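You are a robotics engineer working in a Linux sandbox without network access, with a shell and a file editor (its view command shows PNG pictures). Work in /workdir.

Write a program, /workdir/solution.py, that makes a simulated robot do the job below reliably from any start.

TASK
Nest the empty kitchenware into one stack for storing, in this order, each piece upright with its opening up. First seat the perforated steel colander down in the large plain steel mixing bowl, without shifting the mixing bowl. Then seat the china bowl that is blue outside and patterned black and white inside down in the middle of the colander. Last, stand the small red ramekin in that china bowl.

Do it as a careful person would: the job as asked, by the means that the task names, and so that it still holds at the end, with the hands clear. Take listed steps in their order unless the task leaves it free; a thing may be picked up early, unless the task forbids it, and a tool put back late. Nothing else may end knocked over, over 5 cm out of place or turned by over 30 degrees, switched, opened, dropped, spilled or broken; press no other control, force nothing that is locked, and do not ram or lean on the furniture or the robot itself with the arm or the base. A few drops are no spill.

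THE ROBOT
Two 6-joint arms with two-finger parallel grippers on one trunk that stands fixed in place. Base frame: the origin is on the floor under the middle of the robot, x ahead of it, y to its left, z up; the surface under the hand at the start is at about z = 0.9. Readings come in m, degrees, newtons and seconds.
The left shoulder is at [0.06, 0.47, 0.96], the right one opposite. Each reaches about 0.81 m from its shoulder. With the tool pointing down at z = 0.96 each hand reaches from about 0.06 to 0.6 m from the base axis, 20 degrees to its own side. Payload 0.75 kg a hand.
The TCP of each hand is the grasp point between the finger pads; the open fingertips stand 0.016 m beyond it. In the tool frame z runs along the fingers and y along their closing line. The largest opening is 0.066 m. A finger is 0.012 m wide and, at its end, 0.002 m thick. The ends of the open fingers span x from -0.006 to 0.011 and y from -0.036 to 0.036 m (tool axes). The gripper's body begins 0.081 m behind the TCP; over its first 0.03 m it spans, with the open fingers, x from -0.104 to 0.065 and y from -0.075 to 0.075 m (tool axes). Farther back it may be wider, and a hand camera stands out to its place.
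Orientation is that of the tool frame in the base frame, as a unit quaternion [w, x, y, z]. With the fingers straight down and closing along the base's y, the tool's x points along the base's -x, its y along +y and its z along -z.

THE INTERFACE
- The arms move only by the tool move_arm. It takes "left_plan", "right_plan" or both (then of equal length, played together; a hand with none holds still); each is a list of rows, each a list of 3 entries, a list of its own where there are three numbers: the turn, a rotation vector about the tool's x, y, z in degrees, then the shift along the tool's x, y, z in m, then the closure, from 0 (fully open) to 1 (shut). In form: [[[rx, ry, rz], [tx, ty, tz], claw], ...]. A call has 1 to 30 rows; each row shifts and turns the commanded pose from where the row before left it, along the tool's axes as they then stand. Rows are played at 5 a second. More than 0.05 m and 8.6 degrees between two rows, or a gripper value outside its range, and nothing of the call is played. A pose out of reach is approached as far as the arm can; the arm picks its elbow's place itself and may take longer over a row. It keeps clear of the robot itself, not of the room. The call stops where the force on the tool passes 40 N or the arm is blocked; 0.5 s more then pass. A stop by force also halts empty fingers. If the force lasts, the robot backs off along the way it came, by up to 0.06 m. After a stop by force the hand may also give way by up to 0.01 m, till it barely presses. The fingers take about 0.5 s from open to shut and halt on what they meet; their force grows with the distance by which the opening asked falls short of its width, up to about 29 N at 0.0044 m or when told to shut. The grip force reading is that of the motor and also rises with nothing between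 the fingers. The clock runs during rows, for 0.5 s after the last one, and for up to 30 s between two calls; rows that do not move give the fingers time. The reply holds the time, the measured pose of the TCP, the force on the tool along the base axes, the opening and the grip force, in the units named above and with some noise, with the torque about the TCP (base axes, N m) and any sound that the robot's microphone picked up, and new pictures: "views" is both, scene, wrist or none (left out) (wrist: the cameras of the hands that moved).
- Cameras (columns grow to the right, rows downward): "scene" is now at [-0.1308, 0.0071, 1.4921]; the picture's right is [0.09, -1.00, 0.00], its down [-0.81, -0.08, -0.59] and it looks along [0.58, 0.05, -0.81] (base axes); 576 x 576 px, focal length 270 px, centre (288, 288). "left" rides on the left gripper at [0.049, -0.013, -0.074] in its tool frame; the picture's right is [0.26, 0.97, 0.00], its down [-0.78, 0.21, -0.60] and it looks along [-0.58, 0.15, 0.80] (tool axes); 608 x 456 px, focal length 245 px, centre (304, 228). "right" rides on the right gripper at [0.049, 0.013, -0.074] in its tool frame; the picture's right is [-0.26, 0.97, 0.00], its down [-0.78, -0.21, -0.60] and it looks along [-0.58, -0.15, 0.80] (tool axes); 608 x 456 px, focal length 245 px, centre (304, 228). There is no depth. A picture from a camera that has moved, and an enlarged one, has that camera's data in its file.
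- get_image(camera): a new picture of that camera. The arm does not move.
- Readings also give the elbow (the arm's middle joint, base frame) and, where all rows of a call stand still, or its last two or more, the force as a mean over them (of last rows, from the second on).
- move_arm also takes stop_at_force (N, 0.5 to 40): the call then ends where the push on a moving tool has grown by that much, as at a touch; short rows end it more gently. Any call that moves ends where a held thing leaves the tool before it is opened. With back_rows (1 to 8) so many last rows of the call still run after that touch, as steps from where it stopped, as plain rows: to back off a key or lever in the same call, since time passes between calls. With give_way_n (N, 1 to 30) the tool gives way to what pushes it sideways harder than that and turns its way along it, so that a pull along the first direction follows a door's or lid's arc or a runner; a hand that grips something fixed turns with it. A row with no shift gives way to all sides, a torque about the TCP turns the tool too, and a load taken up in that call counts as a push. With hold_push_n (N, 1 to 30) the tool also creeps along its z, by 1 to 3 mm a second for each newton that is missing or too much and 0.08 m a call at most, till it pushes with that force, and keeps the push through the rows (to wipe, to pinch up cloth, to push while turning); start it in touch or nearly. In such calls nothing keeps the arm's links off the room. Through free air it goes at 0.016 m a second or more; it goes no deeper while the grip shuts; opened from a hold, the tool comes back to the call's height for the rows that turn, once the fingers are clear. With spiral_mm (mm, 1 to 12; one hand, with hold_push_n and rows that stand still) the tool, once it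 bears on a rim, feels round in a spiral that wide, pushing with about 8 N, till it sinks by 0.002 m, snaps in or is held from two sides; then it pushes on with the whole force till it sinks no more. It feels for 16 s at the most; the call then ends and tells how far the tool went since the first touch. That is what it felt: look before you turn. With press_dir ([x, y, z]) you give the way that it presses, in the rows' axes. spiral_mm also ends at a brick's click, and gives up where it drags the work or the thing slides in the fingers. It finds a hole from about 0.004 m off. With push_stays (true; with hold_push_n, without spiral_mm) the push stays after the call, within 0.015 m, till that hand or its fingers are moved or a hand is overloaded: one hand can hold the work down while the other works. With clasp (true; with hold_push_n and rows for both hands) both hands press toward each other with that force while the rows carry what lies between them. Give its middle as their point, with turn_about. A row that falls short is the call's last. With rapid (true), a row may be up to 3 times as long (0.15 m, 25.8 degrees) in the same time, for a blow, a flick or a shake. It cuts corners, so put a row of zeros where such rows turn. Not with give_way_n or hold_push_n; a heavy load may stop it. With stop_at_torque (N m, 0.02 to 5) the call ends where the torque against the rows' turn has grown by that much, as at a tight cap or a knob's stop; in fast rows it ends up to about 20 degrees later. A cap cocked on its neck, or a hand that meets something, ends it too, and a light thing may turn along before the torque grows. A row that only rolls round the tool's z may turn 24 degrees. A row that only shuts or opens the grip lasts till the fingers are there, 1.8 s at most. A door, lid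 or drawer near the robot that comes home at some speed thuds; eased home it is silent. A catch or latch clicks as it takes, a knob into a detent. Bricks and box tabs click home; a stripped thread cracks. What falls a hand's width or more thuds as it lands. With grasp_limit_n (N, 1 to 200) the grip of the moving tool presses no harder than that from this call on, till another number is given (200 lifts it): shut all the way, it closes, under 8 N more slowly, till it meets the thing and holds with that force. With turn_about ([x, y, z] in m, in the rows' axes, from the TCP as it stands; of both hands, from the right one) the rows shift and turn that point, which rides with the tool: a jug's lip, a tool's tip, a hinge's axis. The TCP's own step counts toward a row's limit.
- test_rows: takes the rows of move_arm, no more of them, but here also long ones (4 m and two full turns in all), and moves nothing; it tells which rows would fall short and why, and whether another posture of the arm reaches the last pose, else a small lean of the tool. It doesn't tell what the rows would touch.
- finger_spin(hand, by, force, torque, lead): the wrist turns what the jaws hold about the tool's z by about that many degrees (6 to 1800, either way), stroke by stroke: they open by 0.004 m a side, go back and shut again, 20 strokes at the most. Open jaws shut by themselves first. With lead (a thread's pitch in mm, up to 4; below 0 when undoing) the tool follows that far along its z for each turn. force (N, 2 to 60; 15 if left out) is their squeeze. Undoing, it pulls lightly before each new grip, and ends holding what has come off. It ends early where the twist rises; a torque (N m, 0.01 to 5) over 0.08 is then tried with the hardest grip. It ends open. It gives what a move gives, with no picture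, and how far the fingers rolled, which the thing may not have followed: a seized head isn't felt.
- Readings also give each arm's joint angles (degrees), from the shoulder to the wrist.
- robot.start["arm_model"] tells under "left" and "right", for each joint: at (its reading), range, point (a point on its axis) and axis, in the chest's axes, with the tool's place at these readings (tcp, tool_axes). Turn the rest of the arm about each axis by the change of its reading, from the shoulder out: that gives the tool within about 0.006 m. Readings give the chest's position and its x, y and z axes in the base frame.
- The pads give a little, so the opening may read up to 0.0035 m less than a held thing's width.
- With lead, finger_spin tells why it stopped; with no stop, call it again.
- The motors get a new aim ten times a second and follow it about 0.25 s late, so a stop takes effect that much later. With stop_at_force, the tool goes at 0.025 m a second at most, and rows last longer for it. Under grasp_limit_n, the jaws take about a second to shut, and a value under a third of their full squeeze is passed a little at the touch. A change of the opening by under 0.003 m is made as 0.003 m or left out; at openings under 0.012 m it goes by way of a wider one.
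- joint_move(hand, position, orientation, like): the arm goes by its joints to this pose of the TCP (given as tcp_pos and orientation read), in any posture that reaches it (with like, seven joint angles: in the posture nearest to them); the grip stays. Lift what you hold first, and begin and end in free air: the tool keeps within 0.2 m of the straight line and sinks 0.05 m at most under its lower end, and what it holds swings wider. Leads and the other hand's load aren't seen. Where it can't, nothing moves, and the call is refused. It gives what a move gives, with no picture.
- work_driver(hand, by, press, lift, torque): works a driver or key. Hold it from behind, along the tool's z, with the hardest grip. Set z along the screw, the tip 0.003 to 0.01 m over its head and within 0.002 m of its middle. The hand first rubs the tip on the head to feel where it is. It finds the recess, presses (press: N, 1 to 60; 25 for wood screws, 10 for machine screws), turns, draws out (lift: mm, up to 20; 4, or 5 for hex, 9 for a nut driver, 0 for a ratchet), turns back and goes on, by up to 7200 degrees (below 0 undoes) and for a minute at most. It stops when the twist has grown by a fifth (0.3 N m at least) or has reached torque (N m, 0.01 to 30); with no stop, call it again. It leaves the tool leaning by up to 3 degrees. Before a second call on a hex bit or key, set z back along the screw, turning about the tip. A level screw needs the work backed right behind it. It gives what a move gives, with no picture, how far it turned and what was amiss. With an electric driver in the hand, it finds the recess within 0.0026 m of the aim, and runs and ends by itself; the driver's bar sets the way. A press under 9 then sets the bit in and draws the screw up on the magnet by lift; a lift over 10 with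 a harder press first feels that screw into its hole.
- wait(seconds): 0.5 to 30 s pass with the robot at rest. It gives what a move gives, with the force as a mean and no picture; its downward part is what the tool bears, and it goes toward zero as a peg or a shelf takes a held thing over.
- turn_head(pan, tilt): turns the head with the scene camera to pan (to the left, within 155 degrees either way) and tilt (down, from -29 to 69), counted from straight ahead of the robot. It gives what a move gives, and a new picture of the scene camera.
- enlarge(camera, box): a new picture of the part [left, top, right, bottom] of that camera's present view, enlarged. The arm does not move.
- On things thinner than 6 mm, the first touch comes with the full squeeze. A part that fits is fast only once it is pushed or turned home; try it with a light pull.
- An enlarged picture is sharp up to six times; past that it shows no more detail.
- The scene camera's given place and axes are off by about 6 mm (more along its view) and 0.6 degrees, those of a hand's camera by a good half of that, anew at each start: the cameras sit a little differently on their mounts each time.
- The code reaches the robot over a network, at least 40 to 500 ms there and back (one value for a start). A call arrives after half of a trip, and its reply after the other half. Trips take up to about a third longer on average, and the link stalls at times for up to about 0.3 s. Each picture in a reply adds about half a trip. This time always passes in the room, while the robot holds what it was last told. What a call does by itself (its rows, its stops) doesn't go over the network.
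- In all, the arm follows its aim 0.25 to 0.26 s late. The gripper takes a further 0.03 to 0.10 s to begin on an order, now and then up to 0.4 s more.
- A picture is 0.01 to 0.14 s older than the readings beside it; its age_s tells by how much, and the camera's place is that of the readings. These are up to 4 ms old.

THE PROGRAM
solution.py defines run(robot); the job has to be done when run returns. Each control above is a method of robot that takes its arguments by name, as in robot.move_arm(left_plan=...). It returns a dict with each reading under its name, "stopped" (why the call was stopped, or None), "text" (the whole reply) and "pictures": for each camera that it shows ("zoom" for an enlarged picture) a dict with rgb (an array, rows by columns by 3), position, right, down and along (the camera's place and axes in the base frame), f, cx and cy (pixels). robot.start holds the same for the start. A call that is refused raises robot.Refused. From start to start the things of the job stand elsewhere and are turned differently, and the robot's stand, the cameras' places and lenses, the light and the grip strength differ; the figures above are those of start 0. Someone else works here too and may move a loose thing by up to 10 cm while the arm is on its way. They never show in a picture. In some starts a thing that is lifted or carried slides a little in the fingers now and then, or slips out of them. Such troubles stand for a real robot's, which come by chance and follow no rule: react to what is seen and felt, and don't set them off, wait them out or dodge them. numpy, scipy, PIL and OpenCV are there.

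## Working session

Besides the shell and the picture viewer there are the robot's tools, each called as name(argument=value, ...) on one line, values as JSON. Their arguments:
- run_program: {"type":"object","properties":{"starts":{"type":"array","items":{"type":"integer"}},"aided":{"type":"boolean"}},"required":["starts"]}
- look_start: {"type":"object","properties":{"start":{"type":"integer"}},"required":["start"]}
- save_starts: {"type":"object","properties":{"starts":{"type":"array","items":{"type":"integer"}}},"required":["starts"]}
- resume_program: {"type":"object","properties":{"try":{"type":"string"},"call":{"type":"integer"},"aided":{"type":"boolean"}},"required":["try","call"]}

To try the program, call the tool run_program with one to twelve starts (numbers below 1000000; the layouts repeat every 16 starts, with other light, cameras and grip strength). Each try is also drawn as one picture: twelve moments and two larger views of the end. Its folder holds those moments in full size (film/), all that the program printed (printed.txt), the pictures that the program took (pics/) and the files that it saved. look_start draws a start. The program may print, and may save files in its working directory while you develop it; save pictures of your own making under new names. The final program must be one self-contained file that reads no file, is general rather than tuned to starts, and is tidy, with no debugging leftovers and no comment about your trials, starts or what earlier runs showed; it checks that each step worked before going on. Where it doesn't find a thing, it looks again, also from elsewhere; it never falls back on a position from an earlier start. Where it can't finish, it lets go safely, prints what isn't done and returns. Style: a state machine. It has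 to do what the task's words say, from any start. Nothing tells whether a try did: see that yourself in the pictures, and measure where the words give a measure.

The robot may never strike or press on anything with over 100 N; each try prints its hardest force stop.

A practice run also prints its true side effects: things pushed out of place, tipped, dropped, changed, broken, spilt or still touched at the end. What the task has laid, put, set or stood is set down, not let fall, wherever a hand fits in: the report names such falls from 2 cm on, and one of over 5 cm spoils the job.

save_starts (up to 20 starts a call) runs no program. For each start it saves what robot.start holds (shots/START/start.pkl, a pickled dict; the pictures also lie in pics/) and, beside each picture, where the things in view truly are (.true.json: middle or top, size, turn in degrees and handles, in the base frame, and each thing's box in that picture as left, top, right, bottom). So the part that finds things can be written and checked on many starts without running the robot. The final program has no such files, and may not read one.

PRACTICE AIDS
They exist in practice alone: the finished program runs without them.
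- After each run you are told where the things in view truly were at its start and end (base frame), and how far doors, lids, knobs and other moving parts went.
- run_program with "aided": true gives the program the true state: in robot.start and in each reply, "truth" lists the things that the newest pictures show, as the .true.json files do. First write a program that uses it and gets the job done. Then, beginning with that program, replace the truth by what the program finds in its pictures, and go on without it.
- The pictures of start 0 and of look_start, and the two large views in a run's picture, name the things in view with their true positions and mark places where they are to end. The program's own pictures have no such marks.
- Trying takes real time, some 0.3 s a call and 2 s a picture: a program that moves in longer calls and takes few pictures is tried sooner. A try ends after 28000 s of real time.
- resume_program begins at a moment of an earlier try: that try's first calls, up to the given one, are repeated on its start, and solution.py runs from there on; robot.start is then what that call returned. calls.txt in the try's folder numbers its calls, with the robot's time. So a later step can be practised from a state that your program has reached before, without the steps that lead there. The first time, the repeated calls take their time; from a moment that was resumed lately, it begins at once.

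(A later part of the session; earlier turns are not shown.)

```bash
cd /workdir; cat dev/p5_job.py
```

```text
# ---------------------------------------------------------------- the cameras

HEAD_POSES = ((0, 48), (-25, 48), (25, 48))
SCOUTED = ((0.55, 0.3), (0.62, 0.0), (0.35, 0.0))     # places that a hand camera looks at, on its own side

Sighting = namedtuple('Sighting', 'rim handles')


def steel_sighting(view, ware, rim):
    """A sighting of this steel piece, or None if the rim is another's.

    The mixing bowl is plain inside; the colander shows its fine holes, or else both its handles.
    """
    if not looks_like_steel(view, ware, rim):
        return None
    fine, coarse = (speckle(view, ware, rim, size) for size in (0.0009, 0.003))
    if ware is MIXING_BOWL:
        return Sighting(rim, None) if fine < 0.06 else None
    handles, strength = find_handles(view, ware, rim)
    return Sighting(rim, handles) if fine - coarse > 0.045 or strength > 0.6 else None


class Camera:
    """A camera, with a correction of its given place and axes."""
    doubt = 1.0                 # how far off it is without that, against the scene camera

    def __init__(self, robot, name, arms):
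        self.robot, self.name, self.arms = robot, name, arms
        self.correction = UNMOVED
        self.whole = None

    def view(self, picture):
        """A view in which the arms are left out."""
        view = View(picture)
        for arm in self.arms:
            if arm.hand == self.name:
                for part in arm.parts()[:2]:
                    view.hide(view.cover(part, 0.0015))
        view.move(self.correction)
        for arm in self.arms:
            if arm.hand != self.name:
                for part in arm.parts():
                    if view.depth(part).min() > 0.05:
                        view.hide(view.cover(part, 0.005))
        return view

    def zoom(self, points, margin):
        """An enlarged view of these points and margin (m) round them."""
        size = np.array(self.whole.free.shape[::-1])
        pixels = self.whole.pixel(points)
        low, high = pixels.min(0), pixels.max(0)
        half = (high - low).max() / 2 + margin * self.whole.focal / self.whole.depth(points).mean()
        half = np.clip(half, size.max() / 12, size.min() / 2)
        middle = np.clip((low + high) / 2, half, size - half)
        corners = [int(round(value)) for value in np.r_[middle - half, middle + half]]
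        return self.view(self.robot.enlarge(camera=self.name, box=corners)['pictures']['zoom'])

    def align(self, seen, true):
        """Correct the camera so that a rim that it has seen comes to lie where it truly is."""
        righting = swing(seen.axis, true.axis)
        motion = Pose(true.centre - righting @ seen.centre, righting)
        self.correction = chained(motion, self.correction)
        self.whole.move(motion)

    def levelled(self, rim, z):
        """Where a rim is that is known to be level and at the height z, whatever the camera's own tilt."""
        eye = self.whole.eye
        return Rim(self.whole.at_height(eye + swing(rim.axis, UP) @ (rim.centre - eye), z), UP)

    def examine(self, ware, place, known):
        """What a close look, past the known pieces, shows of this piece standing upright about a place, or None."""
        guess = Rim(place, UP)
        if not self.whole.frames(rim_points(ware, guess)):
            return None
        view = self.zoom(rim_points(ware, guess), 0.035)
        for other in known:
            if level_distance(other.rim.centre, view.eye) < level_distance(place, view.eye):
                view = view.past(*other)
        rim = fit_rim([view], ware, guess, 0.016, 2.0 * self.doubt, strict=True)
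        if not rim or degrees_between(rim.axis, UP) > 7 * self.doubt:
            return None
        if abs((view.eye[2] - place[2]) / (view.eye[2] - rim.centre[2]) - 1) > 0.06 * self.doubt:
            return None
        if not ware.colour:
            return steel_sighting(view, ware, rim)
        return Sighting(rim, None) if colour_match(view, ware, rim.centre[None], rim.axis)[0] > 0.3 else None

    def search(self, ware, z, known, area):
        """Search an area in the last whole view for a piece with its rim at the height z, apart from the known ones."""
        for place in likely_places(self.whole, ware, z, area, 4):
            if all(level_distance(place, rim.centre) > other.radius for other, rim in known):
                sighting = self.examine(ware, place, known)
                if sighting:
                    return sighting
        return None


class Head(Camera):
    def face(self, pan, tilt):
        self.whole = self.view(self.robot.turn_head(pan=pan, tilt=tilt)['pictures'][self.name])


class HandCamera(Camera):
    """Its correction holds only until its arm moves."""
    doubt = 1.8

    def look(self):
        self.correction = UNMOVED
        self.whole = self.view(self.robot.get_image(camera=self.name)['pictures'][self.name])
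        return self.whole


# ---------------------------------------------------------------- the job

MAX_SETBACKS = 7                # for one piece
ON_COUNTER = (0.008, 0.008, 0.002)      # how far off the place of a standing thing may be, along x, y and z
TOUCHDOWN = 0.005               # a piece this near its seat is let go
MOST_DROP = 0.045               # where the hand fits no deeper into the stack, it is let go up to this high
TIPS_GAP = 0.004                # of fingers that are used to push
PRESS = 0.005                   # how far they are aimed beyond what they push on
LOOSE_GAP = 0.022               # the fingers open no wider before they have begun to rise out of the stack
PRIED_GAP = 0.012               # a piece that holds the shut fingers farther apart has swung down in them
HELD_UP = 0.013                 # a hand that stays this far above its command rests on something
MOST_SHIFT = 0.2                # the stack is looked for this far from its last place
PROPPED = 0.04                  # on the wall of the tipped mixing bowl the colander lies this much higher

Origin = namedtuple('Origin', 'arm frame')      # the arm that first took a piece, and the rim frame that it read


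class Job:
    """The state machine. Each state is a method that returns the next state; a Setback leads to recover."""

    def __init__(self, robot):
        self.robot = robot
        self.arms = [Arm(robot, hand) for hand in ('left', 'right')]
        self.head = Head(robot, 'scene', self.arms)
        self.hand_cameras = {arm: HandCamera(robot, arm.hand, self.arms) for arm in self.arms}
        self.stack = []             # what is nested so far, from the mixing bowl up
        self.witnesses = []         # the cameras that are lined up on the stack
        self.setbacks = 0
        self.ware = MIXING_BOWL     # the piece whose turn it is
        self.rim = None             # where it was found
        self.handles = None         # the bearing of its handles
        self.origin = None          # where it first stood
        self.tipped = False         # whether it keeps the stack from standing upright
        self.arm = None             # the arm that moves it
        self.pinch = None           # the plan for taking it
        self.way_up = []            # the tool's poses from where it took the piece to the height of the carry
        self.way_over = []          # and from there to the stack and down into it
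        self.grip = None            # the tool's true pose in the piece's rim frame
        self.read_grip = None       # the same for the tool's pose as it is read
        self.side = None            # the bearing of the pinch over the stack

    def run(self):
        state = self.survey
        while state and self.setbacks <= MAX_SETBACKS + 3:
            try:
                state = state()
            except (Setback, self.robot.Refused) as problem:
                print(f'{self.ware.name}: {problem}')
                self.setbacks += 1
                state = self.recover
        left = [ware.name for ware in ORDER[max(1, len(self.stack)):]]
        print(f'Not done: nesting the {", the ".join(left)}.' if left else 'All pieces are nested.')

    @property
    def landmark(self):
        """The piece that has the top rim of the stack."""
        return self.stack[:2][-1]

    @property
    def seat(self):
        return seat_in(self.stack[-1], self.ware)

    # ------------------------------------------------------------ looking

    def look_round(self, ware, z, known, area):
        """Look from the head for an upright piece with its rim at the height z."""
        for pan, tilt in HEAD_POSES:
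            self.head.face(pan, tilt)
            sighting = self.head.search(ware, z, known, area)
            if sighting:
                return sighting._replace(rim=Rim(self.head.whole.at_height(sighting.rim.centre, z), UP))
        return None

    def scout(self, ware, z, known, area):
        """Look for it with the hand cameras; a Setback if they don't see it either."""
        for arm in reversed(self.arms):
            camera = self.hand_cameras[arm]
            for x, y in SCOUTED:
                arm.travel([arm.lookout(np.array([x, arm.sign * y, z]))], 0.04)
                camera.look()
                sighting = camera.search(ware, z, known, area)
                if sighting:
                    break
            arm.park()
            if sighting:
                return sighting._replace(rim=camera.levelled(sighting.rim, z))
        raise Setback(f'the {ware.name} is not to be seen')

    def find(self, ware, z, known=()):
        return self.look_round(ware, z, known, WORK_AREA) or self.scout(ware, z, known, WORK_AREA)

    def look_into_stack(self):
        """The present piece, if it lies in the stack; then also note how the stack has settled under it."""
        seat = self.seat
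        views = self.stack_views(seat)
        rim = self.fit_in_stack(views, seat, 0.008, 4.0, strict=True)
        if not rim or np.linalg.norm(rim.centre - seat.centre) > 0.06 or rim.centre[2] < seat.centre[2] - 0.015:
            return None
        sighting = Sighting(rim, None) if self.ware.colour else steel_sighting(views[0], self.ware, rim)
        if sighting:
            self.settle_stack(views, rim)
        return sighting

    def look_onto_stack(self):
        """The colander, if it lies on the wall of the mixing bowl and holds that tipped."""
        if self.ware is not COLANDER or not self.origin or self.landmark_from_head():
            return None
        centre = self.landmark.rim.centre
        for place in likely_places(self.head.whole, COLANDER, centre[2] + PROPPED, area_round(centre, MOST_SHIFT), 3):
            guess = Rim(place, UP)
            view = self.head.zoom(rim_points(COLANDER, guess), 0.035)
            rim = fit_rim([view], COLANDER, guess, 0.016, 6.0, strict=True, tries=300)
            sighting = rim and rim.centre[2] > centre[2] + 0.4 * PROPPED and steel_sighting(view, COLANDER, rim)
            if sighting:
                return sighting
        return None

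    def rim_from_hand(self):
        """The present piece, as the camera of the hand that hovers over it places it."""
        view = self.hand_cameras[self.arm].look()
        rim = fit_rim([view], self.ware, self.rim, 0.014, 3.5, strict=not self.setbacks)
        if not rim or np.linalg.norm(rim.centre - self.rim.centre) > 0.035:
            raise Setback('it is not where it was')
        return rim

    def landmark_from_head(self):
        ware, rim = self.landmark
        self.head.face(*HEAD_POSES[0])
        return fit_rim([self.head.zoom(rim_points(ware, rim), 0.03)], ware, rim, ON_COUNTER, 1.0)

    def shift_stack(self, rim):
        """Take note of where the landmark now is."""
        shift = (rim.centre - self.landmark.rim.centre) * [1, 1, 0]
        self.stack = [Standing(ware, Rim(old.centre + shift, old.axis)) for ware, old in self.stack]

    def settle_stack(self, views, rim):
        """The same, by what shows of it round the present piece."""
        before = self.landmark.rim
        under = Rim(np.r_[rim.centre[:2], before.centre[2]], before.axis)
        seen = self.fit_landmark(views, rim, before, 2.0) or self.fit_landmark(views, rim, under, 2.0)
        if seen:
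            if level_distance(seen.centre, before.centre) > 0.015:
                print('The mixing bowl has shifted.')
            self.shift_stack(seen)
            if self.landmark.ware is COLANDER:
                self.stack[1] = Standing(COLANDER, seen)

    def stack_views(self, rim):
        """Close views of the stack and of the present piece about this pose."""
        points = np.concatenate([rim_points(*self.landmark), rim_points(self.ware, rim)])
        return [camera.zoom(points, 0.025) for camera in self.witnesses]

    def fit_in_stack(self, views, guess, shift, tilt, strict=False):
        """The present piece, over or in the stack; searched for more widely if it isn't near the guess."""
        views = [view.into(*self.landmark) for view in views]
        return (fit_rim(views, self.ware, guess, shift, tilt, least=0.15, strict=strict)
                or fit_rim(views, self.ware, guess, 0.025, 14.0, strict=strict))

    def first_sight(self, guess):
        """Views of the held piece over the stack, and its rim; if the cameras disagree, the scene camera's alone."""
        for cameras in (self.witnesses, [self.head]):
            self.witnesses = cameras
            views = self.stack_views(guess)
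            rim = self.fit_in_stack(views, guess, 0.014, 3.0)
            if rim and degrees_between(rim.axis, guess.axis) < 18:
                return views, rim
        raise Setback('it does not show over the stack')

    def next_sight(self, guess):
        """The same on the way down; where the hand hides the piece, the arm's readings must do."""
        views = self.stack_views(guess)
        rim = self.fit_in_stack(views, guess, 0.006, 3.0)
        near = rim and np.linalg.norm(rim.centre - guess.centre) < 0.012 + 0.2 * self.ware.radius
        return views, rim if near else guess

    def fit_landmark(self, views, rim, guess, tilt):
        """The landmark, as it shows past the present piece."""
        views = [view.past(self.ware, rim) for view in views]
        return fit_rim(views, self.landmark.ware, guess, ON_COUNTER, tilt, least=0.15)

    def is_seated(self, rim):
        """Whether the present piece is upright and down in the middle; judged more mildly after several setbacks."""
        tilt, miss = (9, 0.015) if self.setbacks < 3 else (15, 0.025)
        off = foot_of(self.ware, rim) - foot_of(self.ware, self.seat)
        return degrees_between(rim.axis, UP) < tilt and np.linalg.norm(off) < miss

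    def has_come_nearer(self, place):
        """Whether the present piece is nearer to a place than when it was first taken."""
        first = self.origin.frame.p if self.origin else self.rim.centre
        return level_distance(self.rim.centre, place) < level_distance(first, place) - 0.03

    # ------------------------------------------------------------ holding

    def pinch_pose(self, rim):
        return chained(rim_frame(rim, self.pinch.outward), self.pinch.astride)

    def grip_on(self, rim):
        pose = self.arm.pose
        return chained(inverse(rim_frame(rim, pose.p - rim.centre)), pose)

    def held_frame(self, grip):
        return chained(self.arm.pose, inverse(grip))

    def check_hold(self):
        if not self.arm.holding:
            raise Setback('it is not in the fingers')
        if self.arm.gap > PRIED_GAP:
            raise Setback('it hangs askew in the fingers')

    def feel(self):
        """Measure with the hand camera how the piece sits in the fingers; it mostly pivots about the pinch."""
        self.check_hold()
        view, frame = self.hand_cameras[self.arm].look(), self.held_frame(self.pinch.grip)
        pivot = frame.p + self.ware.radius * frame.R[:, 0]
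        for shift, tilt in ((0.003, 6.0), (0.008, 14.0)):
            rim = fit_rim([view], self.ware, rim_of(frame), shift, tilt, least=0.1, pivot=pivot)
            if rim:
                change = chained(inverse(self.grip), self.grip_on(rim))
                self.grip, self.read_grip = chained(self.grip, change), chained(self.read_grip, change)
                return

    def seating(self, side=None):
        return plan_seating(self.arm, self.ware, self.pinch.body, self.grip, self.read_grip, self.stack, side)

    def put_back(self):
        """Take the held piece back the way it came, and set it where it was taken."""
        arm, way = self.arm, self.way_up + self.way_over
        reached = way[:1 + np.argmin([np.linalg.norm(pose.p - arm.pose.p) for pose in way])]
        up, over = reached[:len(self.way_up)], reached[len(self.way_up):]
        back = over[::-1] + up[-1:]
        if up[1:] and arm.gap > PRIED_GAP:      # it hangs lower, and has to be rolled onto its foot
            raised = [Pose(pose.p + self.ware.radius * UP, pose.R) for pose in back]
            back = [arm.leant(pose, pose.p) for pose in raised]
            up = rolling_up(arm, self.ware, up[0], self.rim, self.pinch.outward)
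        if over:
            arm.travel(back, 0.016)
        if up[1:]:
            arm.travel(up[:0:-1], 0.008)
        with suppress(Setback):
            arm.steer(up[:1], 0.004)

    def let_go(self):
        """Open the fingers a little, draw them off the rim and take the hand away."""
        arm = self.arm
        if arm.opening == 0:
            least = min(arm.gap + 0.005, FULL_GAP)
            if self.ware.release_gap > LOOSE_GAP:
                arm.set_gap(max(LOOSE_GAP, least))
                arm.steer([backed(arm.pose, 0.016)], 0.006)
            arm.set_gap(max(self.ware.release_gap, least))
        rise = top_of(self.stack) + 0.1 - arm.pose.p[2]
        if rise > 0:
            steps = ((0.014, 0.006, 0), (0.04, 0.006, 0), (0.04, max(0.02, rise - 0.04), EASE))
            poses = []
            for back, up, ease in steps:
                pose = Pose(backed(arm.pose, back).p + up * UP, arm.pose.R)
                poses.append(arm.leant(pose, backed(pose, -TIP).p, ease))
            arm.steer(poses[:2], 0.008)
            arm.travel(poses[2:], 0.02)
        arm.park()

    def park(self):
        for arm in self.arms:
            arm.park()

    # ------------------------------------------------------------ states

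    def survey(self):
        """Find the mixing bowl, and level the scene camera on it."""
        self.park()
        z = COUNTER_Z + MIXING_BOWL.height
        guess = self.find(MIXING_BOWL, z).rim
        seen = fit_rim([self.head.zoom(rim_points(MIXING_BOWL, guess), 0.03)], MIXING_BOWL, guess, 0.016, 2.0)
        if not seen:
            raise Setback('it does not show from the head')
        self.stack = [Standing(MIXING_BOWL, self.head.levelled(seen, z))]
        self.head.align(seen, self.landmark.rim)
        return self.next_piece

    def next_piece(self):
        """Take the hands away and turn to the first piece that is not nested yet."""
        self.park()
        if len(self.stack) == len(ORDER):
            return None
        if self.ware is not ORDER[len(self.stack)]:
            self.ware, self.setbacks = ORDER[len(self.stack)], 0
            self.rim = self.origin = self.pinch = None
            for arm in self.arms:
                arm.reserve = RESERVE
        return self.locate

    def locate(self):
        """Find the piece; one that has been worked on may lie in the stack or on it."""
        ware, inside = self.ware, None
        self.witnesses, self.tipped = [self.head], False
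        if self.rim:
            self.head.face(*HEAD_POSES[0])
            inside = self.look_into_stack()
        sighting = inside or self.look_onto_stack() or self.find(ware, COUNTER_Z + ware.height, self.stack)
        self.rim, self.handles = sighting
        if self.is_seated(self.rim):
            return self.inspect
        if inside:
            return self.choose_pinch if ware is COLANDER else self.straighten
        return self.locate_stack

    def locate_stack(self):
        """Find the stack anew; if it doesn't show upright, the piece may have come to lie against it."""
        seen = self.landmark_from_head()
        if not seen:
            print('The stack is not where it was.')
            ware, (centre, _) = self.landmark
            wanted = ware, centre[2], [Standing(self.ware, self.rim)], area_round(centre, MOST_SHIFT)
            sighting = self.look_round(*wanted)
            self.tipped = not sighting and self.has_come_nearer(centre)
            if self.tipped:
                return self.choose_pinch
            self.shift_stack((sighting or self.scout(*wanted)).rim)
            seen = self.landmark_from_head()
        if seen:
            self.shift_stack(seen)
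        return self.choose_pinch

    def choose_pinch(self):
        """Choose the hand and the pinch for the piece."""
        failed = self.pinch if self.setbacks >= 3 else None
        pinches = [plan_pinch(arm, self.ware, self.rim, self.handles, self.stack, self.tipped, failed)
                   for arm in ([self.origin.arm] if self.tipped else self.arms)]
        if not any(pinches):
            raise Setback('no hand reaches it')
        self.pinch = min(filter(None, pinches), key=lambda pinch: pinch.cost)
        self.arm = self.pinch.arm
        return self.approach if self.tipped else self.sight_stack

    def sight_stack(self):
        """Line up the camera of the free hand on the stack."""
        ware, rim = self.landmark
        free_arm, = (arm for arm in self.arms if arm is not self.arm)
        free_arm.opening = FULL_GAP
        free_arm.travel([free_arm.lookout(rim.centre)], 0.04)
        camera = self.hand_cameras[free_arm]
        rough = fit_rim([camera.look()], ware, rim, 0.025, 3.0) or rim
        seen = fit_rim([camera.zoom(rim_points(ware, rough), 0.03)], ware, rim, 0.025, 3.0, strict=True, tries=500)
        if seen:
            camera.align(seen, rim)
            self.witnesses.append(camera)
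        return self.approach

    def approach(self):
        """Bring the open fingers over the place of the pinch."""
        arm = self.arm
        hover = backed(self.pinch_pose(self.rim), self.ware.pinch_depth + HOVER)
        above = hover.p + max(0.03, top_of(self.stack) + 0.1 - hover.p[2]) * UP
        arm.opening = self.pinch.gap
        arm.travel([arm.leant(Pose(above, hover.R), above), hover])
        return self.close_in

    def close_in(self):
        """Find the rim with the hand camera and put the fingers astride it."""
        arm = self.arm
        rim = self.rim_from_hand()
        goal = self.pinch_pose(rim)
        arm.steer([backed(goal, self.ware.pinch_depth + 0.015), backed(goal, 0.008)], 0.012)
        arm.steer([goal], 0.006)
        if np.linalg.norm(arm.pose.p - goal.p) > 0.012:
            raise Setback('the fingers did not get round its rim')
        self.grip = self.pinch.grip
        self.read_grip = Pose(self.grip.p + (rim.centre - self.rim.centre) * UP, self.grip.R)
        return self.grasp

    def grasp(self):
        """Shut the fingers on the wall."""
        self.way_up, self.way_over = [self.arm.pose], []
        self.origin = self.origin or Origin(self.arm, self.held_frame(self.pinch.astride))
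        self.arm.set_gap(0.0)
        self.check_hold()
        return self.lift

    def lift(self):
        """Raise the piece, and check that it is still well in the fingers."""
        self.way_up += rise_over(self.arm, self.ware, self.read_grip, self.stack)
        self.arm.travel(self.way_up[1:], 0.014)
        self.feel()
        if backed(self.grip, -TIP).p[2] > -0.4 * self.ware.pinch_depth:
            raise Setback('it has slid in the fingers')
        return self.set_aside if self.tipped else self.carry

    def carry(self):
        """Bring the piece over the stack."""
        self.side = self.seating().side
        self.way_over = swing_over(self.arm, self.ware, self.read_grip, self.seat.centre, self.side, top_of(self.stack))
        self.arm.travel(self.way_over, 0.022)
        self.feel()
        return self.lower

    def lower(self):
        """Lower the piece in ever shorter steps, measuring it and the stack after each, until it is down."""
        arm, ware = self.arm, self.ware
        error = None                # the tool's true pose, in the frame of the one that is read
        landings = 0
        for _ in range(14):
            self.check_hold()
            self.way_over.append(arm.pose)
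            guess = rim_of(self.held_frame(self.read_grip))
            views, rim = self.next_sight(guess) if error else self.first_sight(guess)
            self.read_grip = self.grip_on(rim)
            error = error or chained(inverse(self.read_grip), self.grip)
            self.grip = chained(self.read_grip, error)
            seen = self.fit_landmark(views, rim, self.landmark.rim, 0.5)
            if not seen and foot_of(ware, rim)[2] > top_of(self.stack) and self.setbacks < 3:
                raise Setback('the stack does not show under it')
            nudged = seen and level_distance(seen.centre, self.landmark.rim.centre) > 0.002
            if nudged:
                self.shift_stack(seen)
            seating = self.seating(self.side)
            height = foot_of(ware, rim)[2] - foot_of(ware, rim_of(seating.frame))[2]
            if arm.pose.p[2] - arm.aim.p[2] > HELD_UP:
                arm.travel([arm.pose], 0.014)
                break
            if height < (0.009 if nudged else TOUCHDOWN) or landings == 4:
                break
            landings += height < 0.011
            left = 0.43 * height if height >= 0.011 else 0.002
            aim = Pose(seating.frame.p + left * UP, seating.frame.R)
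            goal = carrying(arm, ware, self.read_grip, aim, min(EASE, left / 4))
            arm.steer([goal], np.clip(height / 8, 0.004, 0.014))
        if height + seating.rise > MOST_DROP:
            raise Setback('it does not go down into the stack')
        return self.release

    def release(self):
        """Leave the piece in the stack."""
        self.let_go()
        return self.inspect

    def inspect(self):
        """Check that the piece is seated."""
        sighting = self.look_into_stack()
        if not sighting:
            raise Setback('it does not show in the stack')
        if not self.is_seated(sighting.rim):
            raise Setback('it sits crooked in the stack')
        self.stack.append(Standing(self.ware, sighting.rim))
        return self.next_piece

    def straighten(self):
        """Draw a piece that lies crooked in the stack to the middle, with the fingertips on its floor."""
        ware = self.ware
        arm = self.arm = min(self.arms, key=lambda arm: level_distance(arm.shoulder, self.seat.centre))
        start, end = (foot_of(ware, rim) + ware.floor_at(0) * rim.axis for rim in (self.rim, self.seat))
        for point in (start, end):
            if headroom(placed(arm.pointing(point), hand_points(TIPS_GAP)), self.stack, 0.0) < -PRESS:
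                raise Setback('it lies crooked where no hand fits in')
        hover, above = (arm.pointing(np.r_[start[:2], top_of(self.stack) + rise], EASE) for rise in (HOVER, 0.085))
        arm.opening = TIPS_GAP
        arm.travel([above, hover])
        offset = foot_of(ware, self.rim_from_hand()) - foot_of(ware, self.rim)
        start, end = start + offset, end + offset
        arm.steer([arm.pointing(start + rise * UP) for rise in (0.06, 0.015)], 0.012)
        arm.steer([arm.pointing(point - PRESS * UP) for point in (start, end)], 0.003)
        arm.travel([arm.pointing(end + 0.06 * UP), above], 0.012)
        arm.park()
        return self.inspect

    def set_aside(self):
        """Have the piece put back where it first stood, a little farther from the stack."""
        arm, ware, (place, axes) = self.arm, self.ware, self.origin.frame
        place = place + 0.025 * heading(bearing(place - self.seat.centre))
        over = swing_over(arm, ware, self.read_grip, place, bearing(axes[:, 0]), top_of(self.stack))
        self.way_up = [carrying(arm, ware, self.grip, Pose(place, axes), 0.0), over[-1]]
        self.way_over = over[::-1]
        raise Setback('it had to be lifted off the stack')

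    def recover(self):
        """Empty the hand and take it away; then begin anew with the piece, or give up."""
        if self.arm:
            if self.arm.holding:
                self.put_back()
            self.let_go()
        if self.setbacks > MAX_SETBACKS:
            self.park()
            return None
        return self.next_piece if self.stack else self.survey


def run(robot):
    Job(robot).run()
```

```bash
cd /workdir; ls runs/039_start12 runs/039_start12/film; cat dev/p3_arm.py; cat dev/exp_rim.py
```

```text
runs/039_start12:
calls.txt
dev.txt
film
film.png
log.pkl
pics
printed.txt
solution.py

runs/039_start12/film:
00_0s.png
01_9s.png
02_12s.png
03_23s.png
04_28s.png
05_41s.png
06_47s.png
07_54s.png
08_60s.png
09_71s.png
10_76s.png
11_82s.png


# ---------------------------------------------------------------- the arms

EMPTY_GAP = 0.0007              # shut fingers that read less hold nothing
RESERVE = 0.017                 # kept from the ends of the reach: a straight arm reads its friction as a large force
EASE = 0.015                    # kept besides, where it can be


def box(xs, ys, zs):
    return np.array(list(product(xs, ys, zs)), float)


def fingers(gap):
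    """Corners of the two wedge-shaped fingers in the tool frame."""
    corners = np.concatenate([box((-0.004, 0.009), (0, 0.002), (TIP,)),
                              box((-0.028, 0.028), (0.005, 0.026), (-0.052,)),
                              box((-0.02, 0.02), (0.007, 0.026), (-0.08,))]) + [0, gap / 2, 0]
    return corners, corners * [1, -1, 1]


GRIPPER_BODY = (box((-0.021, 0.021), (-0.077, 0.077), (-0.079, -0.107)),        # rail
                box((0.02, 0.064), (-0.025, 0.025), (-0.074, -0.1)),            # hand camera
                box((-0.124, -0.04), (-0.025, 0.025), (-0.096, -0.145)),        # bracket opposite it
                box((-0.04, 0.04), (-0.035, 0.035), (-0.107, -0.22)))           # wrist


def hand_points(gap):
    """Points all over the gripper, in the tool frame."""
    points = [np.linspace(a, b, 25 if max(a[2], b[2]) > 0 else 7)
              for part in fingers(gap) + GRIPPER_BODY for a, b in combinations(part, 2)]
    points = np.unique(np.concatenate(points).round(4), axis=0)
    return points[np.unique((points / [0.006, 0.002, 0.003]).round(), axis=0, return_index=True)[1]]


def opening_points(gap):
    """The same, with the way that the fingertips take as they open to this gap."""
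    passed = np.concatenate([hand_points(part * gap) for part in (0.25, 0.5, 0.75)])
    return np.concatenate([hand_points(gap), passed[passed[:, 2] > TIP - 0.005]])


def backed(pose, distance):
    """The pose drawn back along the fingers."""
    return Pose(pose.p - distance * pose.R[:, 2], pose.R)


class Setback(Exception):
    """A step did not work."""


class Arm:
    """One arm: what it reaches, what it last read, and moves through poses of the TCP."""

    def __init__(self, robot, hand):
        self.robot, self.hand = robot, hand
        self.sign = 1 if hand == 'left' else -1
        model = robot.start['arm_model'][hand]
        shoulder, elbow, wrist = (np.array(model['point'][joint]) for joint in (1, 3, 5))
        self.shoulder = robot.start['chest position'] + shoulder @ np.array(robot.start['chest axes'])
        self.upper_length, self.fore_length = np.linalg.norm(elbow - shoulder), np.linalg.norm(wrist - elbow)
        self.hand_length = np.linalg.norm(model['tcp'] - wrist)
        self.most_bend, self.most_roll = (np.radians(model['range'][joint][1]) for joint in (5, 6))
        self.reserve = RESERVE          # grows when a move near the end of the reach is stopped
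        self.rest = Pose(self.shoulder + [0.24, 0, 0.2], np.diag([-1.0, 1.0, -1.0]))
        self.read(robot.start)
        self.aim = self.pose            # the commanded pose
        self.opening = FULL_GAP         # the commanded gap

    def read(self, reply):
        w, x, y, z = reply[self.hand + '_orientation']
        self.pose = Pose(np.array(reply[self.hand + '_tcp_pos']), Rotation.from_quat([x, y, z, w]).as_matrix())
        self.elbow = np.array(reply[self.hand + '_elbow'])
        self.gap = reply[self.hand + '_finger_gap']

    @property
    def holding(self):
        return self.opening == 0 and self.gap > EMPTY_GAP

    def wrist(self, pose):
        return pose.p - self.hand_length * pose.R[:, 2]

    def forearm(self, pose):
        """The direction of the forearm for this pose, with the elbow up."""
        line = self.wrist(pose) - self.shoulder
        distance = np.linalg.norm(line)
        cosine = (distance ** 2 + self.fore_length ** 2 - self.upper_length ** 2) / (2 * distance * self.fore_length)
        return turn(np.arccos(min(cosine, 1)) * heading(bearing(line) + np.pi / 2)) @ line / distance

    def overreach(self, pose):
        """By how much a pose is too far away or bends the wrist too far; below zero if it is within reach."""
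        stretch = np.linalg.norm(self.wrist(pose) - self.shoulder) - self.upper_length - self.fore_length
        bend = np.arccos(self.forearm(pose) @ pose.R[:, 2]) - self.most_bend
        return max(stretch, bend * self.hand_length) + self.reserve

    def roll(self, pose):
        """How far the hand is rolled about its fingers, as a share of what the wrist allows."""
        hinge = np.cross(self.forearm(pose), pose.R[:, 2]) @ pose.R
        return abs(np.arctan2(hinge[0], hinge[1])) / self.most_roll

    def crowds_shoulder(self, pose):
        rail = placed(pose, GRIPPER_BODY[0])
        return level_distance(rail, self.shoulder).min() < 0.11 and rail[:, 2].min() < self.shoulder[2] + 0.15

    def leant(self, pose, pivot, ease=EASE):
        """The pose, turned about a point so that the wrist comes toward the shoulder, until it is within reach."""
        step = turn(np.radians(1.0) * heading(bearing(self.shoulder - pivot) + np.pi / 2))
        for _ in range(50):
            if self.overreach(pose) <= -ease:
                break
            pose = Pose(pivot + step @ (pose.p - pivot), step @ pose.R)
        return pose

    def pointing(self, point, ease=EASE / 3):
        """The pose with the fingertips at a point and the fingers as steep as the reach allows."""
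        upright = turn(bearing(point - self.shoulder) * UP) @ self.rest.R
        return self.leant(Pose(point + TIP * UP, upright), point, ease)

    def lookout(self, target):
        """A pose on this arm's side from which the hand camera looks down on a place."""
        inward = heading(bearing(self.shoulder - target))
        distance = np.clip(level_distance(self.shoulder, target) - 0.2, 0.1, 0.36)
        for height in np.arange(1.36, 1.2, -0.01):
            pitch = min(np.arctan2(height - target[2], distance) + np.radians(22), np.radians(100))
            along, sideways = -np.cos(pitch) * inward - np.sin(pitch) * UP, np.cross(inward, UP)
            axes = np.column_stack([np.cross(sideways, along), sideways, along])
            pose = Pose(target + distance * inward + (height - target[2]) * UP + axes @ [-0.05, 0, 0.075], axes)
            if self.overreach(pose) < -EASE:
                break
        return pose

    def parts(self):
        """The gripper and the forearm as convex bodies."""
        forearm = np.concatenate([joint + box(*[(-0.035, 0.035)] * 3) for joint in (self.wrist(self.pose), self.elbow)])
        return [placed(self.pose, part) for part in fingers(self.gap) + GRIPPER_BODY] + [forearm]

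    def row(self, goal):
        step = chained(inverse(self.aim), goal)
        self.aim = goal
        return [np.degrees(turn_vector(step.R)).tolist(), step.p.tolist(), 1 - self.opening / FULL_GAP]

    def play(self, poses):
        """Command these poses, one a row."""
        for first in range(0, len(poses), 30):
            before = self.aim
            try:
                reply = self.robot.move_arm(**{self.hand + '_plan': [self.row(p) for p in poses[first:first + 30]]})
            except self.robot.Refused as refusal:
                self.aim = before
                raise Setback(f'a move was refused: {refusal}')
            self.read(reply)
            if reply['stopped'] or 'out of reach' in reply['text']:
                slipped = self.opening == 0 and not self.holding
                if not slipped and self.overreach(self.pose) > -2 * EASE:
                    self.reserve += EASE / 2
                self.aim = self.pose
                raise Setback(f'a move ended early: {reply["stopped"] or "out of reach"}')

    def travel(self, goals, step=0.03):
        """Go through poses at up to step m a row, easing in and out, and keeping within reach on the way."""
        path = [self.aim] + goals
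        turns = [turn_vector(a.R.T @ b.R) for a, b in zip(path, path[1:])]
        marks = np.cumsum([0] + [max(np.linalg.norm(b.p - a.p) / step,
                                     np.degrees(np.linalg.norm(spin)) / min(6.5, 300 * step), 1e-6)
                                 for a, b, spin in zip(path, path[1:], turns)])
        speeds = np.ones(int(np.ceil(marks[-1])) + 1)
        speeds[[0, -1]] = 0.5
        poses = []
        for mark in np.cumsum(speeds) / speeds.sum() * marks[-1]:
            leg = min(np.searchsorted(marks, mark), len(goals)) - 1
            part = (mark - marks[leg]) / (marks[leg + 1] - marks[leg])
            a, b = path[leg], path[leg + 1]
            pose = Pose(a.p + part * (b.p - a.p), a.R @ turn(part * turns[leg]))
            poses.append(self.leant(pose, pose.p, -EASE / 2))
        self.play(poses + poses[-1:])

    def steer(self, goals, step):
        """Travel with the command as far beyond each goal as the soft arm now trails it."""
        lead, twist = np.clip(self.aim.p - self.pose.p, -0.035, 0.035), self.aim.R @ self.pose.R.T
        self.travel([Pose(goal.p + lead, twist @ goal.R) for goal in goals], step)

    def set_gap(self, opening):
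        self.opening = opening
        self.play([self.aim] * 5)

    def park(self):
        if np.linalg.norm(self.aim.p - self.rest.p) > 0.01:
            self.travel([self.rest], 0.04)

_rng = np.random.default_rng()
_play = Arm.play
def _p(self, poses):
    job = _S['job']
    if job.ware is COLANDER and self is job.arm and _S.get('state') == 'carry' and not _S.get('lost'):
        _S['lost'] = True; h = self.hand + '_plan'
        want = _rng.uniform(*_WINDOW)
        ds = [level_distance(chained(p, inverse(job.read_grip)).p, job.landmark.rim.centre) for p in poses]
        k = max(1, int(np.argmin(np.abs(np.array(ds) - want))) - _EARLY)
        _play(self, poses[:k])
        rest = (poses[k:] + poses[-1:] * 8)[:12]
        r = self.robot.move_arm(**{h: [self.row(p) for p in rest]}, grasp_limit_n=1); self.read(r); self.aim = self.pose
        d = level_distance(job.held_frame(job.read_grip).p, job.landmark.rim.centre)
        if self.gap > EMPTY_GAP: self.set_gap(0.03); self.set_gap(0.0)
        self.read(self.robot.move_arm(**{h: [self.row(self.aim)] * 5}, grasp_limit_n=200))
        self.robot.get_image(camera='scene')
        print('LOST', round(want, 3), 'began', round(ds[k - 1], 3), 'stopped', round(d, 3), 'bowl was', job.landmark.rim.centre[:2] * 1000, *[(w.name[:3], _true(w)['centre'], _true(w)['tilt']) for w in (MIXING_BOWL, COLANDER)])
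        raise Setback('lost on purpose')
    _play(self, poses)
Arm.play = _p
_np = Job.next_piece
def _n2(self):
    if len(self.stack) > 1 or self.setbacks > _GIVEUP: return None
    return _np(self)
Job.next_piece = _n2
```

```bash
cd /workdir; cat dev/p1_base.py dev/p4_plan.py
```

```text
"""Nest the colander, the china bowl and the ramekin in the steel mixing bowl.

Every piece is round, so it is found by fitting its rim to a picture, and it is
carried by a pinch on its rim. The states of the job are

    survey -> next_piece -> locate -> locate_stack -> choose_pinch -> sight_stack -> approach
           -> close_in -> grasp -> lift -> carry -> lower -> release -> inspect -> next_piece

with straighten for a piece that lies crooked in the stack, set_aside for one that keeps the
stack from standing upright, and recover after any step that fails.
"""
from collections import namedtuple
from contextlib import suppress
from copy import copy
from dataclasses import dataclass
from itertools import combinations, product

import cv2
import numpy as np
from scipy.spatial.transform import Rotation

UP = np.array([0.0, 0.0, 1.0])
COUNTER_Z = 0.9
WORK_AREA = ((0.17, 0.86), (-0.75, 0.66))       # x and y limits of the search
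FULL_GAP = 0.066
TIP = 0.016                     # fingertips beyond the TCP

Rim = namedtuple('Rim', 'centre axis')      # middle of a piece's rim, and its up direction
Pose = namedtuple('Pose', 'p R')            # place, and axes as columns
Standing = namedtuple('Standing', 'ware rim')
UNMOVED = Pose(np.zeros(3), np.eye(3))

# A round edge, depth under the rim. It shows from where the way to the eye has more than
# the given share of the direction (outward, upward).
Ring = namedtuple('Ring', 'radius depth outward upward share', defaults=(0.0, 0.0, 0.0, -1.0))


@dataclass(frozen=True)
class Ware:
    """A round vessel. Lengths in m, heights from its foot, angles in degrees."""
    name: str
    rings: tuple                # the edges that a camera sees
    wall: tuple                 # (radius, height) of the outside, from the foot to the rim
    hollow: tuple               # the same for the inside
    pinch_depth: float = 0.0    # of the fingertips under the rim
    pinch_lean: float = 0.0     # of the fingers from the piece's axis, with the wall
    thickness: float = 0.0      # of the wall
    release_gap: float = 0.0    # how far the fingers open inside the stack
    colour: str = ''            # of the outside, if it is not steel
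    handle: tuple = ()          # (outward, sideways) along the wire of one of two handles

    @property
    def radius(self):
        return self.wall[-1][0]

    @property
    def height(self):
        return self.wall[-1][1]

    @property
    def extent(self):
        return max([self.radius] + [np.hypot(*corner) for corner in self.handle])

    def radius_at(self, height):
        radii, heights = np.transpose(self.wall)
        return np.interp(height, heights, radii)

    def floor_at(self, radius):
        return np.interp(radius, *np.transpose(self.hollow))


MIXING_BOWL = Ware(
    'mixing bowl', rings=(Ring(0.1298), Ring(0.1215, 0.004, -0.45, 0.89, 0.4)),
    wall=((0.047, 0), (0.063, 0.01), (0.085, 0.03), (0.102, 0.055), (0.115, 0.085), (0.1225, 0.12), (0.13, 0.125)),
    hollow=((0.045, 0.002), (0.06, 0.0095), (0.083, 0.03), (0.1, 0.055), (0.113, 0.085), (0.121, 0.121),
            (0.128, 0.125)))
COLANDER = Ware(
    'colander', rings=(Ring(0.1203), Ring(0.1122, 0.004, -0.45, 0.89, 0.4)),
    wall=((0.06, 0), (0.056, 0.02), (0.082, 0.04), (0.096, 0.06), (0.107, 0.085), (0.113, 0.12), (0.12, 0.125)),
    hollow=((0.05, 0.023), (0.077, 0.04), (0.091, 0.06), (0.102, 0.085), (0.111, 0.121), (0.118, 0.125)),
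    pinch_depth=0.026, pinch_lean=14, thickness=0.002, release_gap=0.034,
    handle=((0.12, -0.032), (0.142, -0.026), (0.147, -0.019), (0.147, 0.019), (0.142, 0.026), (0.12, 0.032)))
CHINA_BOWL = Ware(
    'china bowl', rings=(Ring(0.0925),),
    wall=((0.04, 0), (0.045, 0.006), (0.064, 0.02), (0.079, 0.036), (0.089, 0.055), (0.094, 0.075)),
    hollow=((0.04, 0.0065), (0.058, 0.02), (0.074, 0.036), (0.085, 0.055), (0.091, 0.075)),
    pinch_depth=0.026, pinch_lean=16, thickness=0.004, release_gap=0.014, colour='blue')
RAMEKIN = Ware(
    'ramekin', rings=(Ring(0.043), Ring(0.0418, 0.046, 1.0, 0.0, 0.15)),
    wall=((0.04, 0), (0.043, 0.005), (0.045, 0.046)),
    hollow=((0.036, 0.005), (0.041, 0.046)),
    pinch_depth=0.018, pinch_lean=4, thickness=0.005, release_gap=0.018, colour='red')
ORDER = (MIXING_BOWL, COLANDER, CHINA_BOWL, RAMEKIN)


# ---------------------------------------------------------------- geometry

def unit(v):
    return v / np.maximum(np.linalg.norm(v, axis=-1, keepdims=True), 1e-12)


def dot(a, b):
    return np.sum(a * b, axis=-1)


def level_distance(a, b):
    return np.linalg.norm((a - b)[..., :2], axis=-1)


def turn(vector):
    return Rotation.from_rotvec(vector).as_matrix()


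def turn_vector(matrix):
    return Rotation.from_matrix(matrix).as_rotvec()


def degrees_between(a, b):
    return np.degrees(np.arccos(np.clip(dot(a, b), -1, 1)))


def swing(a, b):
    """The least rotation that takes the direction a to b."""
    return turn(unit(np.cross(a, b)) * np.radians(degrees_between(a, b)))


def wrapped(angle):
    return (angle + np.pi) % (2 * np.pi) - np.pi


def bearing(vector):
    return np.arctan2(vector[1], vector[0])


def heading(angle):
    return np.array([np.cos(angle), np.sin(angle), 0.0])


def area_round(point, reach):
    return [(value - reach, value + reach) for value in point[:2]]


def round_angles(count):
    return np.arange(count) * 2 * np.pi / count


def plane_axes(axis):
    """Two directions across an axis; the base's x and y for an upright one."""
    first = unit(np.cross([0.0, 1.0, 1e-6], axis))
    return first, np.cross(axis, first)


def spokes(axis, angles):
    """Directions across one axis or many, at these angles round it."""
    first, second = plane_axes(axis)
    return np.cos(angles)[:, None] * first[..., None, :] + np.sin(angles)[:, None] * second[..., None, :]


def placed(pose, points):
    return pose.p + points @ pose.R.T


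def chained(outer, inner):
    return Pose(placed(outer, inner.p), outer.R @ inner.R)


def inverse(pose):
    return Pose(-pose.R.T @ pose.p, pose.R.T)


def rim_of(frame):
    return Rim(frame.p, frame.R[:, 2])


def rim_frame(rim, outward):
    """The frame at the middle of a rim, with z along its axis and x toward the pinch."""
    x = unit(outward - rim.axis * (outward @ rim.axis))
    return Pose(rim.centre, np.column_stack([x, np.cross(rim.axis, x), rim.axis]))


def foot_of(ware, rim):
    return rim.centre - ware.height * rim.axis


def rim_points(ware, rim):
    return rim.centre + ware.extent * spokes(rim.axis, round_angles(24))


def ware_points(ware):
    """Points all over the outside of a piece, in its rim frame."""
    heights = np.unique(np.r_[np.arange(0, ware.height, 0.005), np.array(ware.wall)[:, 1]])
    rings = ware.radius_at(heights)[:, None, None] * spokes(UP, round_angles(36))
    return (rings + (heights - ware.height)[:, None, None] * UP).reshape(-1, 3)


def handle_points(ware, angle):
    """Points along the wire of both handles in the rim frame, if one of them is at this angle from its x."""
    corners = np.array(ware.handle)
    wire = np.concatenate([np.linspace(a, b, 6, endpoint=False) for a, b in zip(corners, corners[1:])])[2:]
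    wire = np.concatenate([wire, -wire])
    return wire[:, :1] * heading(angle) + wire[:, 1:] * heading(angle + np.pi / 2) - 0.005 * UP


# ---------------------------------------------------------------- planning

APPROACH_GAPS = {0.046: 0.0, 0.03: 0.015, 0.018: 0.025}     # of the fingers, each with its cost
HOVER = 0.045                   # fingertips over the rim for the look before a pinch
CLEARANCE = 0.04                # of what is carried, over the stack
MOST_ROLL = 0.85                # of what the wrist allows

# astride and grip are the tool's poses in the rim frame before and after the fingers shut;
# body holds the piece's points in that frame.
Pinch = namedtuple('Pinch', 'arm outward astride grip cost gap body', defaults=(None,))
Seating = namedtuple('Seating', 'frame side rise cost')


def headroom(points, things, margin):
    """How far points could sink before one comes within margin (sideways) of these pieces or the counter."""
    room = points[:, 2].min() - COUNTER_Z
    for ware, rim in things:
        offsets = points - rim.centre
        height = offsets @ rim.axis
        distance = np.sqrt(np.maximum(dot(offsets, offsets) - height ** 2, 0))
        over = distance < ware.extent + margin
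        if over.any():
            room = min(room, np.min(height[over] + ware.height - ware.floor_at(distance[over] + margin)))
    return room


def top_of(things):
    return max(rim_points(*thing)[:, 2].max() for thing in things)


def seat_in(taker, ware):
    """The rim of a piece that is seated in another."""
    return Rim(foot_of(*taker) + taker.ware.floor_at(ware.wall[0][0]) * taker.rim.axis + ware.height * UP, UP)


def nominal_grip(arm, ware, skew, lean=0.0):
    """The tool in the rim frame when it pinches the wall, leaning by skew along it and by lean more than it does."""
    half = ware.pinch_depth / 2
    on_wall = np.array([ware.radius_at(ware.height - half) - ware.thickness / 2, 0, -half])
    upright = np.column_stack([[0, arm.sign, 0], [arm.sign, 0, 0], -UP])
    axes = turn([0, np.radians(ware.pinch_lean + lean), 0]) @ turn([np.radians(arm.sign * skew), 0, 0]) @ upright
    return Pose(on_wall + (half - TIP) * axes[:, 2], axes)


def plan_seating(arm, ware, body, grip, read_grip, stack, side=None):
    """The lowest, most central and level pose for a held piece at which the fingers can open inside the stack.

    grip is the true pose of the tool in the rim frame, read_grip the one by the arm's readings;
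    side is the bearing of the pinch, if that is settled.
    """
    foot = foot_of(ware, seat_in(stack[-1], ware))
    home = bearing(arm.shoulder - foot)
    hand = placed(grip, opening_points(ware.release_gap))
    berth = 0.008 if stack[-1].ware is MIXING_BOWL else 0.005
    if side is None:
        choices = product(home + np.radians(np.arange(-70, 71, 10)), (*range(-24, 0, 3), *range(0, 13)), (0.0,))
    else:
        choices = product((side,), range(-24, 13), (-0.004, -0.002, 0.0, 0.002))
    seatings = []
    for side, tip, off in choices:
        axes = turn(side * UP) @ turn([0, -np.radians(tip), 0])
        frame = Pose(foot + off * heading(side) + ware.height * axes[:, 2], axes)
        touch = -headroom(placed(frame, body), stack, 0.0)
        rise = max(touch, berth - headroom(placed(frame, hand), stack, 0.003))
        frame = Pose(frame.p + rise * UP, axes)
        pose = chained(frame, read_grip)
        over = arm.overreach(pose)
        cost = (rise + (rise - touch) + abs(off) + 0.0002 * abs(tip) + 0.003 * abs(wrapped(side - home))
                + 0.05 * max(0, over + 0.03) + 5 * max(0, over) + max(0, arm.roll(pose) - MOST_ROLL))
        seatings.append(Seating(frame, side, rise, cost))
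    return min(seatings, key=lambda seating: seating.cost)


def plan_pinch(arm, ware, rim, handles, stack, tipped, failed):
    """The most natural pinch on a piece that this arm reaches, clear of its handles and of the stack.

    The fingers lean along the rim as much as the arm needs to reach into the stack afterwards.
    A piece that is lost swings down toward its pinch, so that is turned from the counter's front edge.
    The half of the rim toward a tipped stack is left alone. A pinch like the failed one is taken
    only if there is no good other one.
    """
    body = ware_points(ware)
    grips = {skew: nominal_grip(arm, ware, skew) for skew in (0, 9, 18, 27)}
    costs = {skew: 0.00012 * skew + plan_seating(arm, ware, body, grip, grip, stack).cost
             for skew, grip in grips.items()}
    home = bearing(arm.shoulder - rim.centre)
    safe_x = min(rim.centre[0], stack[0].rim.centre[0])
    options = []
    for skew, lean in product(grips, range(0, 40, 3)):
        astride = nominal_grip(arm, ware, skew, lean)
        for off in range(-75, 76, 5):
            side = home + np.radians(off)
            if handles is not None and abs(wrapped(2 * (side - handles))) / 2 < np.radians(29):
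                continue
            if tipped and heading(side) @ (stack[0].rim.centre - rim.centre) > 0:
                continue
            pose = chained(rim_frame(rim, heading(side)), astride)
            way_in = [pose, backed(pose, 0.035), backed(pose, ware.pinch_depth + HOVER)]
            over, roll = max(map(arm.overreach, way_in)), arm.roll(pose)
            if over < 0 and roll < MOST_ROLL and not arm.crowds_shoulder(pose):
                landing_x = rim.centre[0] + 2 * ware.radius * np.cos(side)
                cost = (costs[skew] + 0.00002 * abs(off) + 0.002 * roll + 0.5 * ware.radius * np.radians(lean)
                        + 0.3 * max(0, over + EASE) + 0.05 * max(0, safe_x - landing_x))
                if failed and failed.arm is arm and degrees_between(failed.outward, heading(side)) < 22:
                    cost += 0.02
                options += [(Pinch(arm, heading(side), astride, grips[skew], cost + narrowing, gap), way_in)
                            for gap, narrowing in APPROACH_GAPS.items()]
    hands = {gap: opening_points(gap) for gap in APPROACH_GAPS}
    for pinch, way_in in sorted(options, key=lambda option: option[0].cost):
        if all(headroom(placed(step, hands[pinch.gap]), stack, pinch.gap / 8) > 0.005 for step in way_in):
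            if ware.handle:
                body = np.concatenate([body, handle_points(ware, handles - bearing(pinch.outward))])
            return pinch._replace(body=body)
    return None


def carrying(arm, ware, grip, frame, ease=EASE):
    """The tool's pose for a held piece in this rim frame, tipped as much more as the arm needs to reach it."""
    return arm.leant(chained(frame, grip), frame.p - ware.height / 2 * frame.R[:, 2], ease)


def passing_over(arm, ware, grip, place, side, top, ease=EASE):
    """The tool's pose that holds a piece over a place, with the piece and the hand clear of the height top."""
    points = np.concatenate([placed(inverse(grip), ware_points(ware)), hand_points(0)])
    frame = Pose(np.r_[place[:2], top + CLEARANCE + ware.height], turn(side * UP))
    for _ in range(3):
        pose = carrying(arm, ware, grip, frame, ease)
        frame = Pose(frame.p + (top + CLEARANCE - placed(pose, points)[:, 2].min()) * UP, frame.R)
    return pose


def rise_over(arm, ware, grip, stack):
    """Poses that lift a held piece higher than the stack; where the reach is short, toward the shoulder."""
    start = chained(arm.pose, inverse(grip))
    middle, side = start.p - ware.height / 2 * start.R[:, 2], bearing(start.R[:, 0])
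    bottom, top = foot_of(ware, rim_of(start))[2], top_of(stack)
    inward = heading(bearing(arm.shoulder - middle))
    poses = []
    for z in np.linspace(min(bottom, top), top, 4):
        level = passing_over(arm, ware, grip, middle, side, z, ease=-np.inf)
        place = middle + inward * np.clip(1.2 * (arm.overreach(level) + EASE), 0, 0.7 * max(0, z + CLEARANCE - bottom))
        if any(level_distance(place, rim.centre) < other.extent + ware.extent + CLEARANCE for other, rim in stack):
            place = middle
        poses.append(passing_over(arm, ware, grip, place, side, z))
    return poses


def rolling_up(arm, ware, pose, rim, outward):
    """Poses from a pinch on a standing piece that tip it over the far edge of its foot, until it hangs."""
    edge = foot_of(ware, rim) - ware.wall[0][0] * outward
    places = [edge + turn(angle * np.cross(outward, UP)) @ (pose.p - edge) for angle in np.radians([0, 10, 25, 40, 55])]
    places.append(places[-1] + CLEARANCE * UP)
    return [arm.leant(Pose(place, pose.R), place, 0.0) for place in places]


def swing_over(arm, ware, grip, place, side, top):
    """Poses that carry a held piece to a place, on an arc round the shoulder."""
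    start = chained(arm.pose, inverse(grip))
    a, b = start.p - ware.height / 2 * start.R[:, 2] - arm.shoulder, place - arm.shoulder
    first_side = bearing(start.R[:, 0])
    poses = []
    for part in np.linspace(0, 1, 9)[1:]:
        angle = bearing(a) + part * wrapped(bearing(b) - bearing(a))
        distance = np.hypot(*a[:2]) + part * (np.hypot(*b[:2]) - np.hypot(*a[:2]))
        poses.append(passing_over(arm, ware, grip, arm.shoulder + distance * heading(angle),
                                  first_side + part * wrapped(side - first_side), top))
    return poses
```

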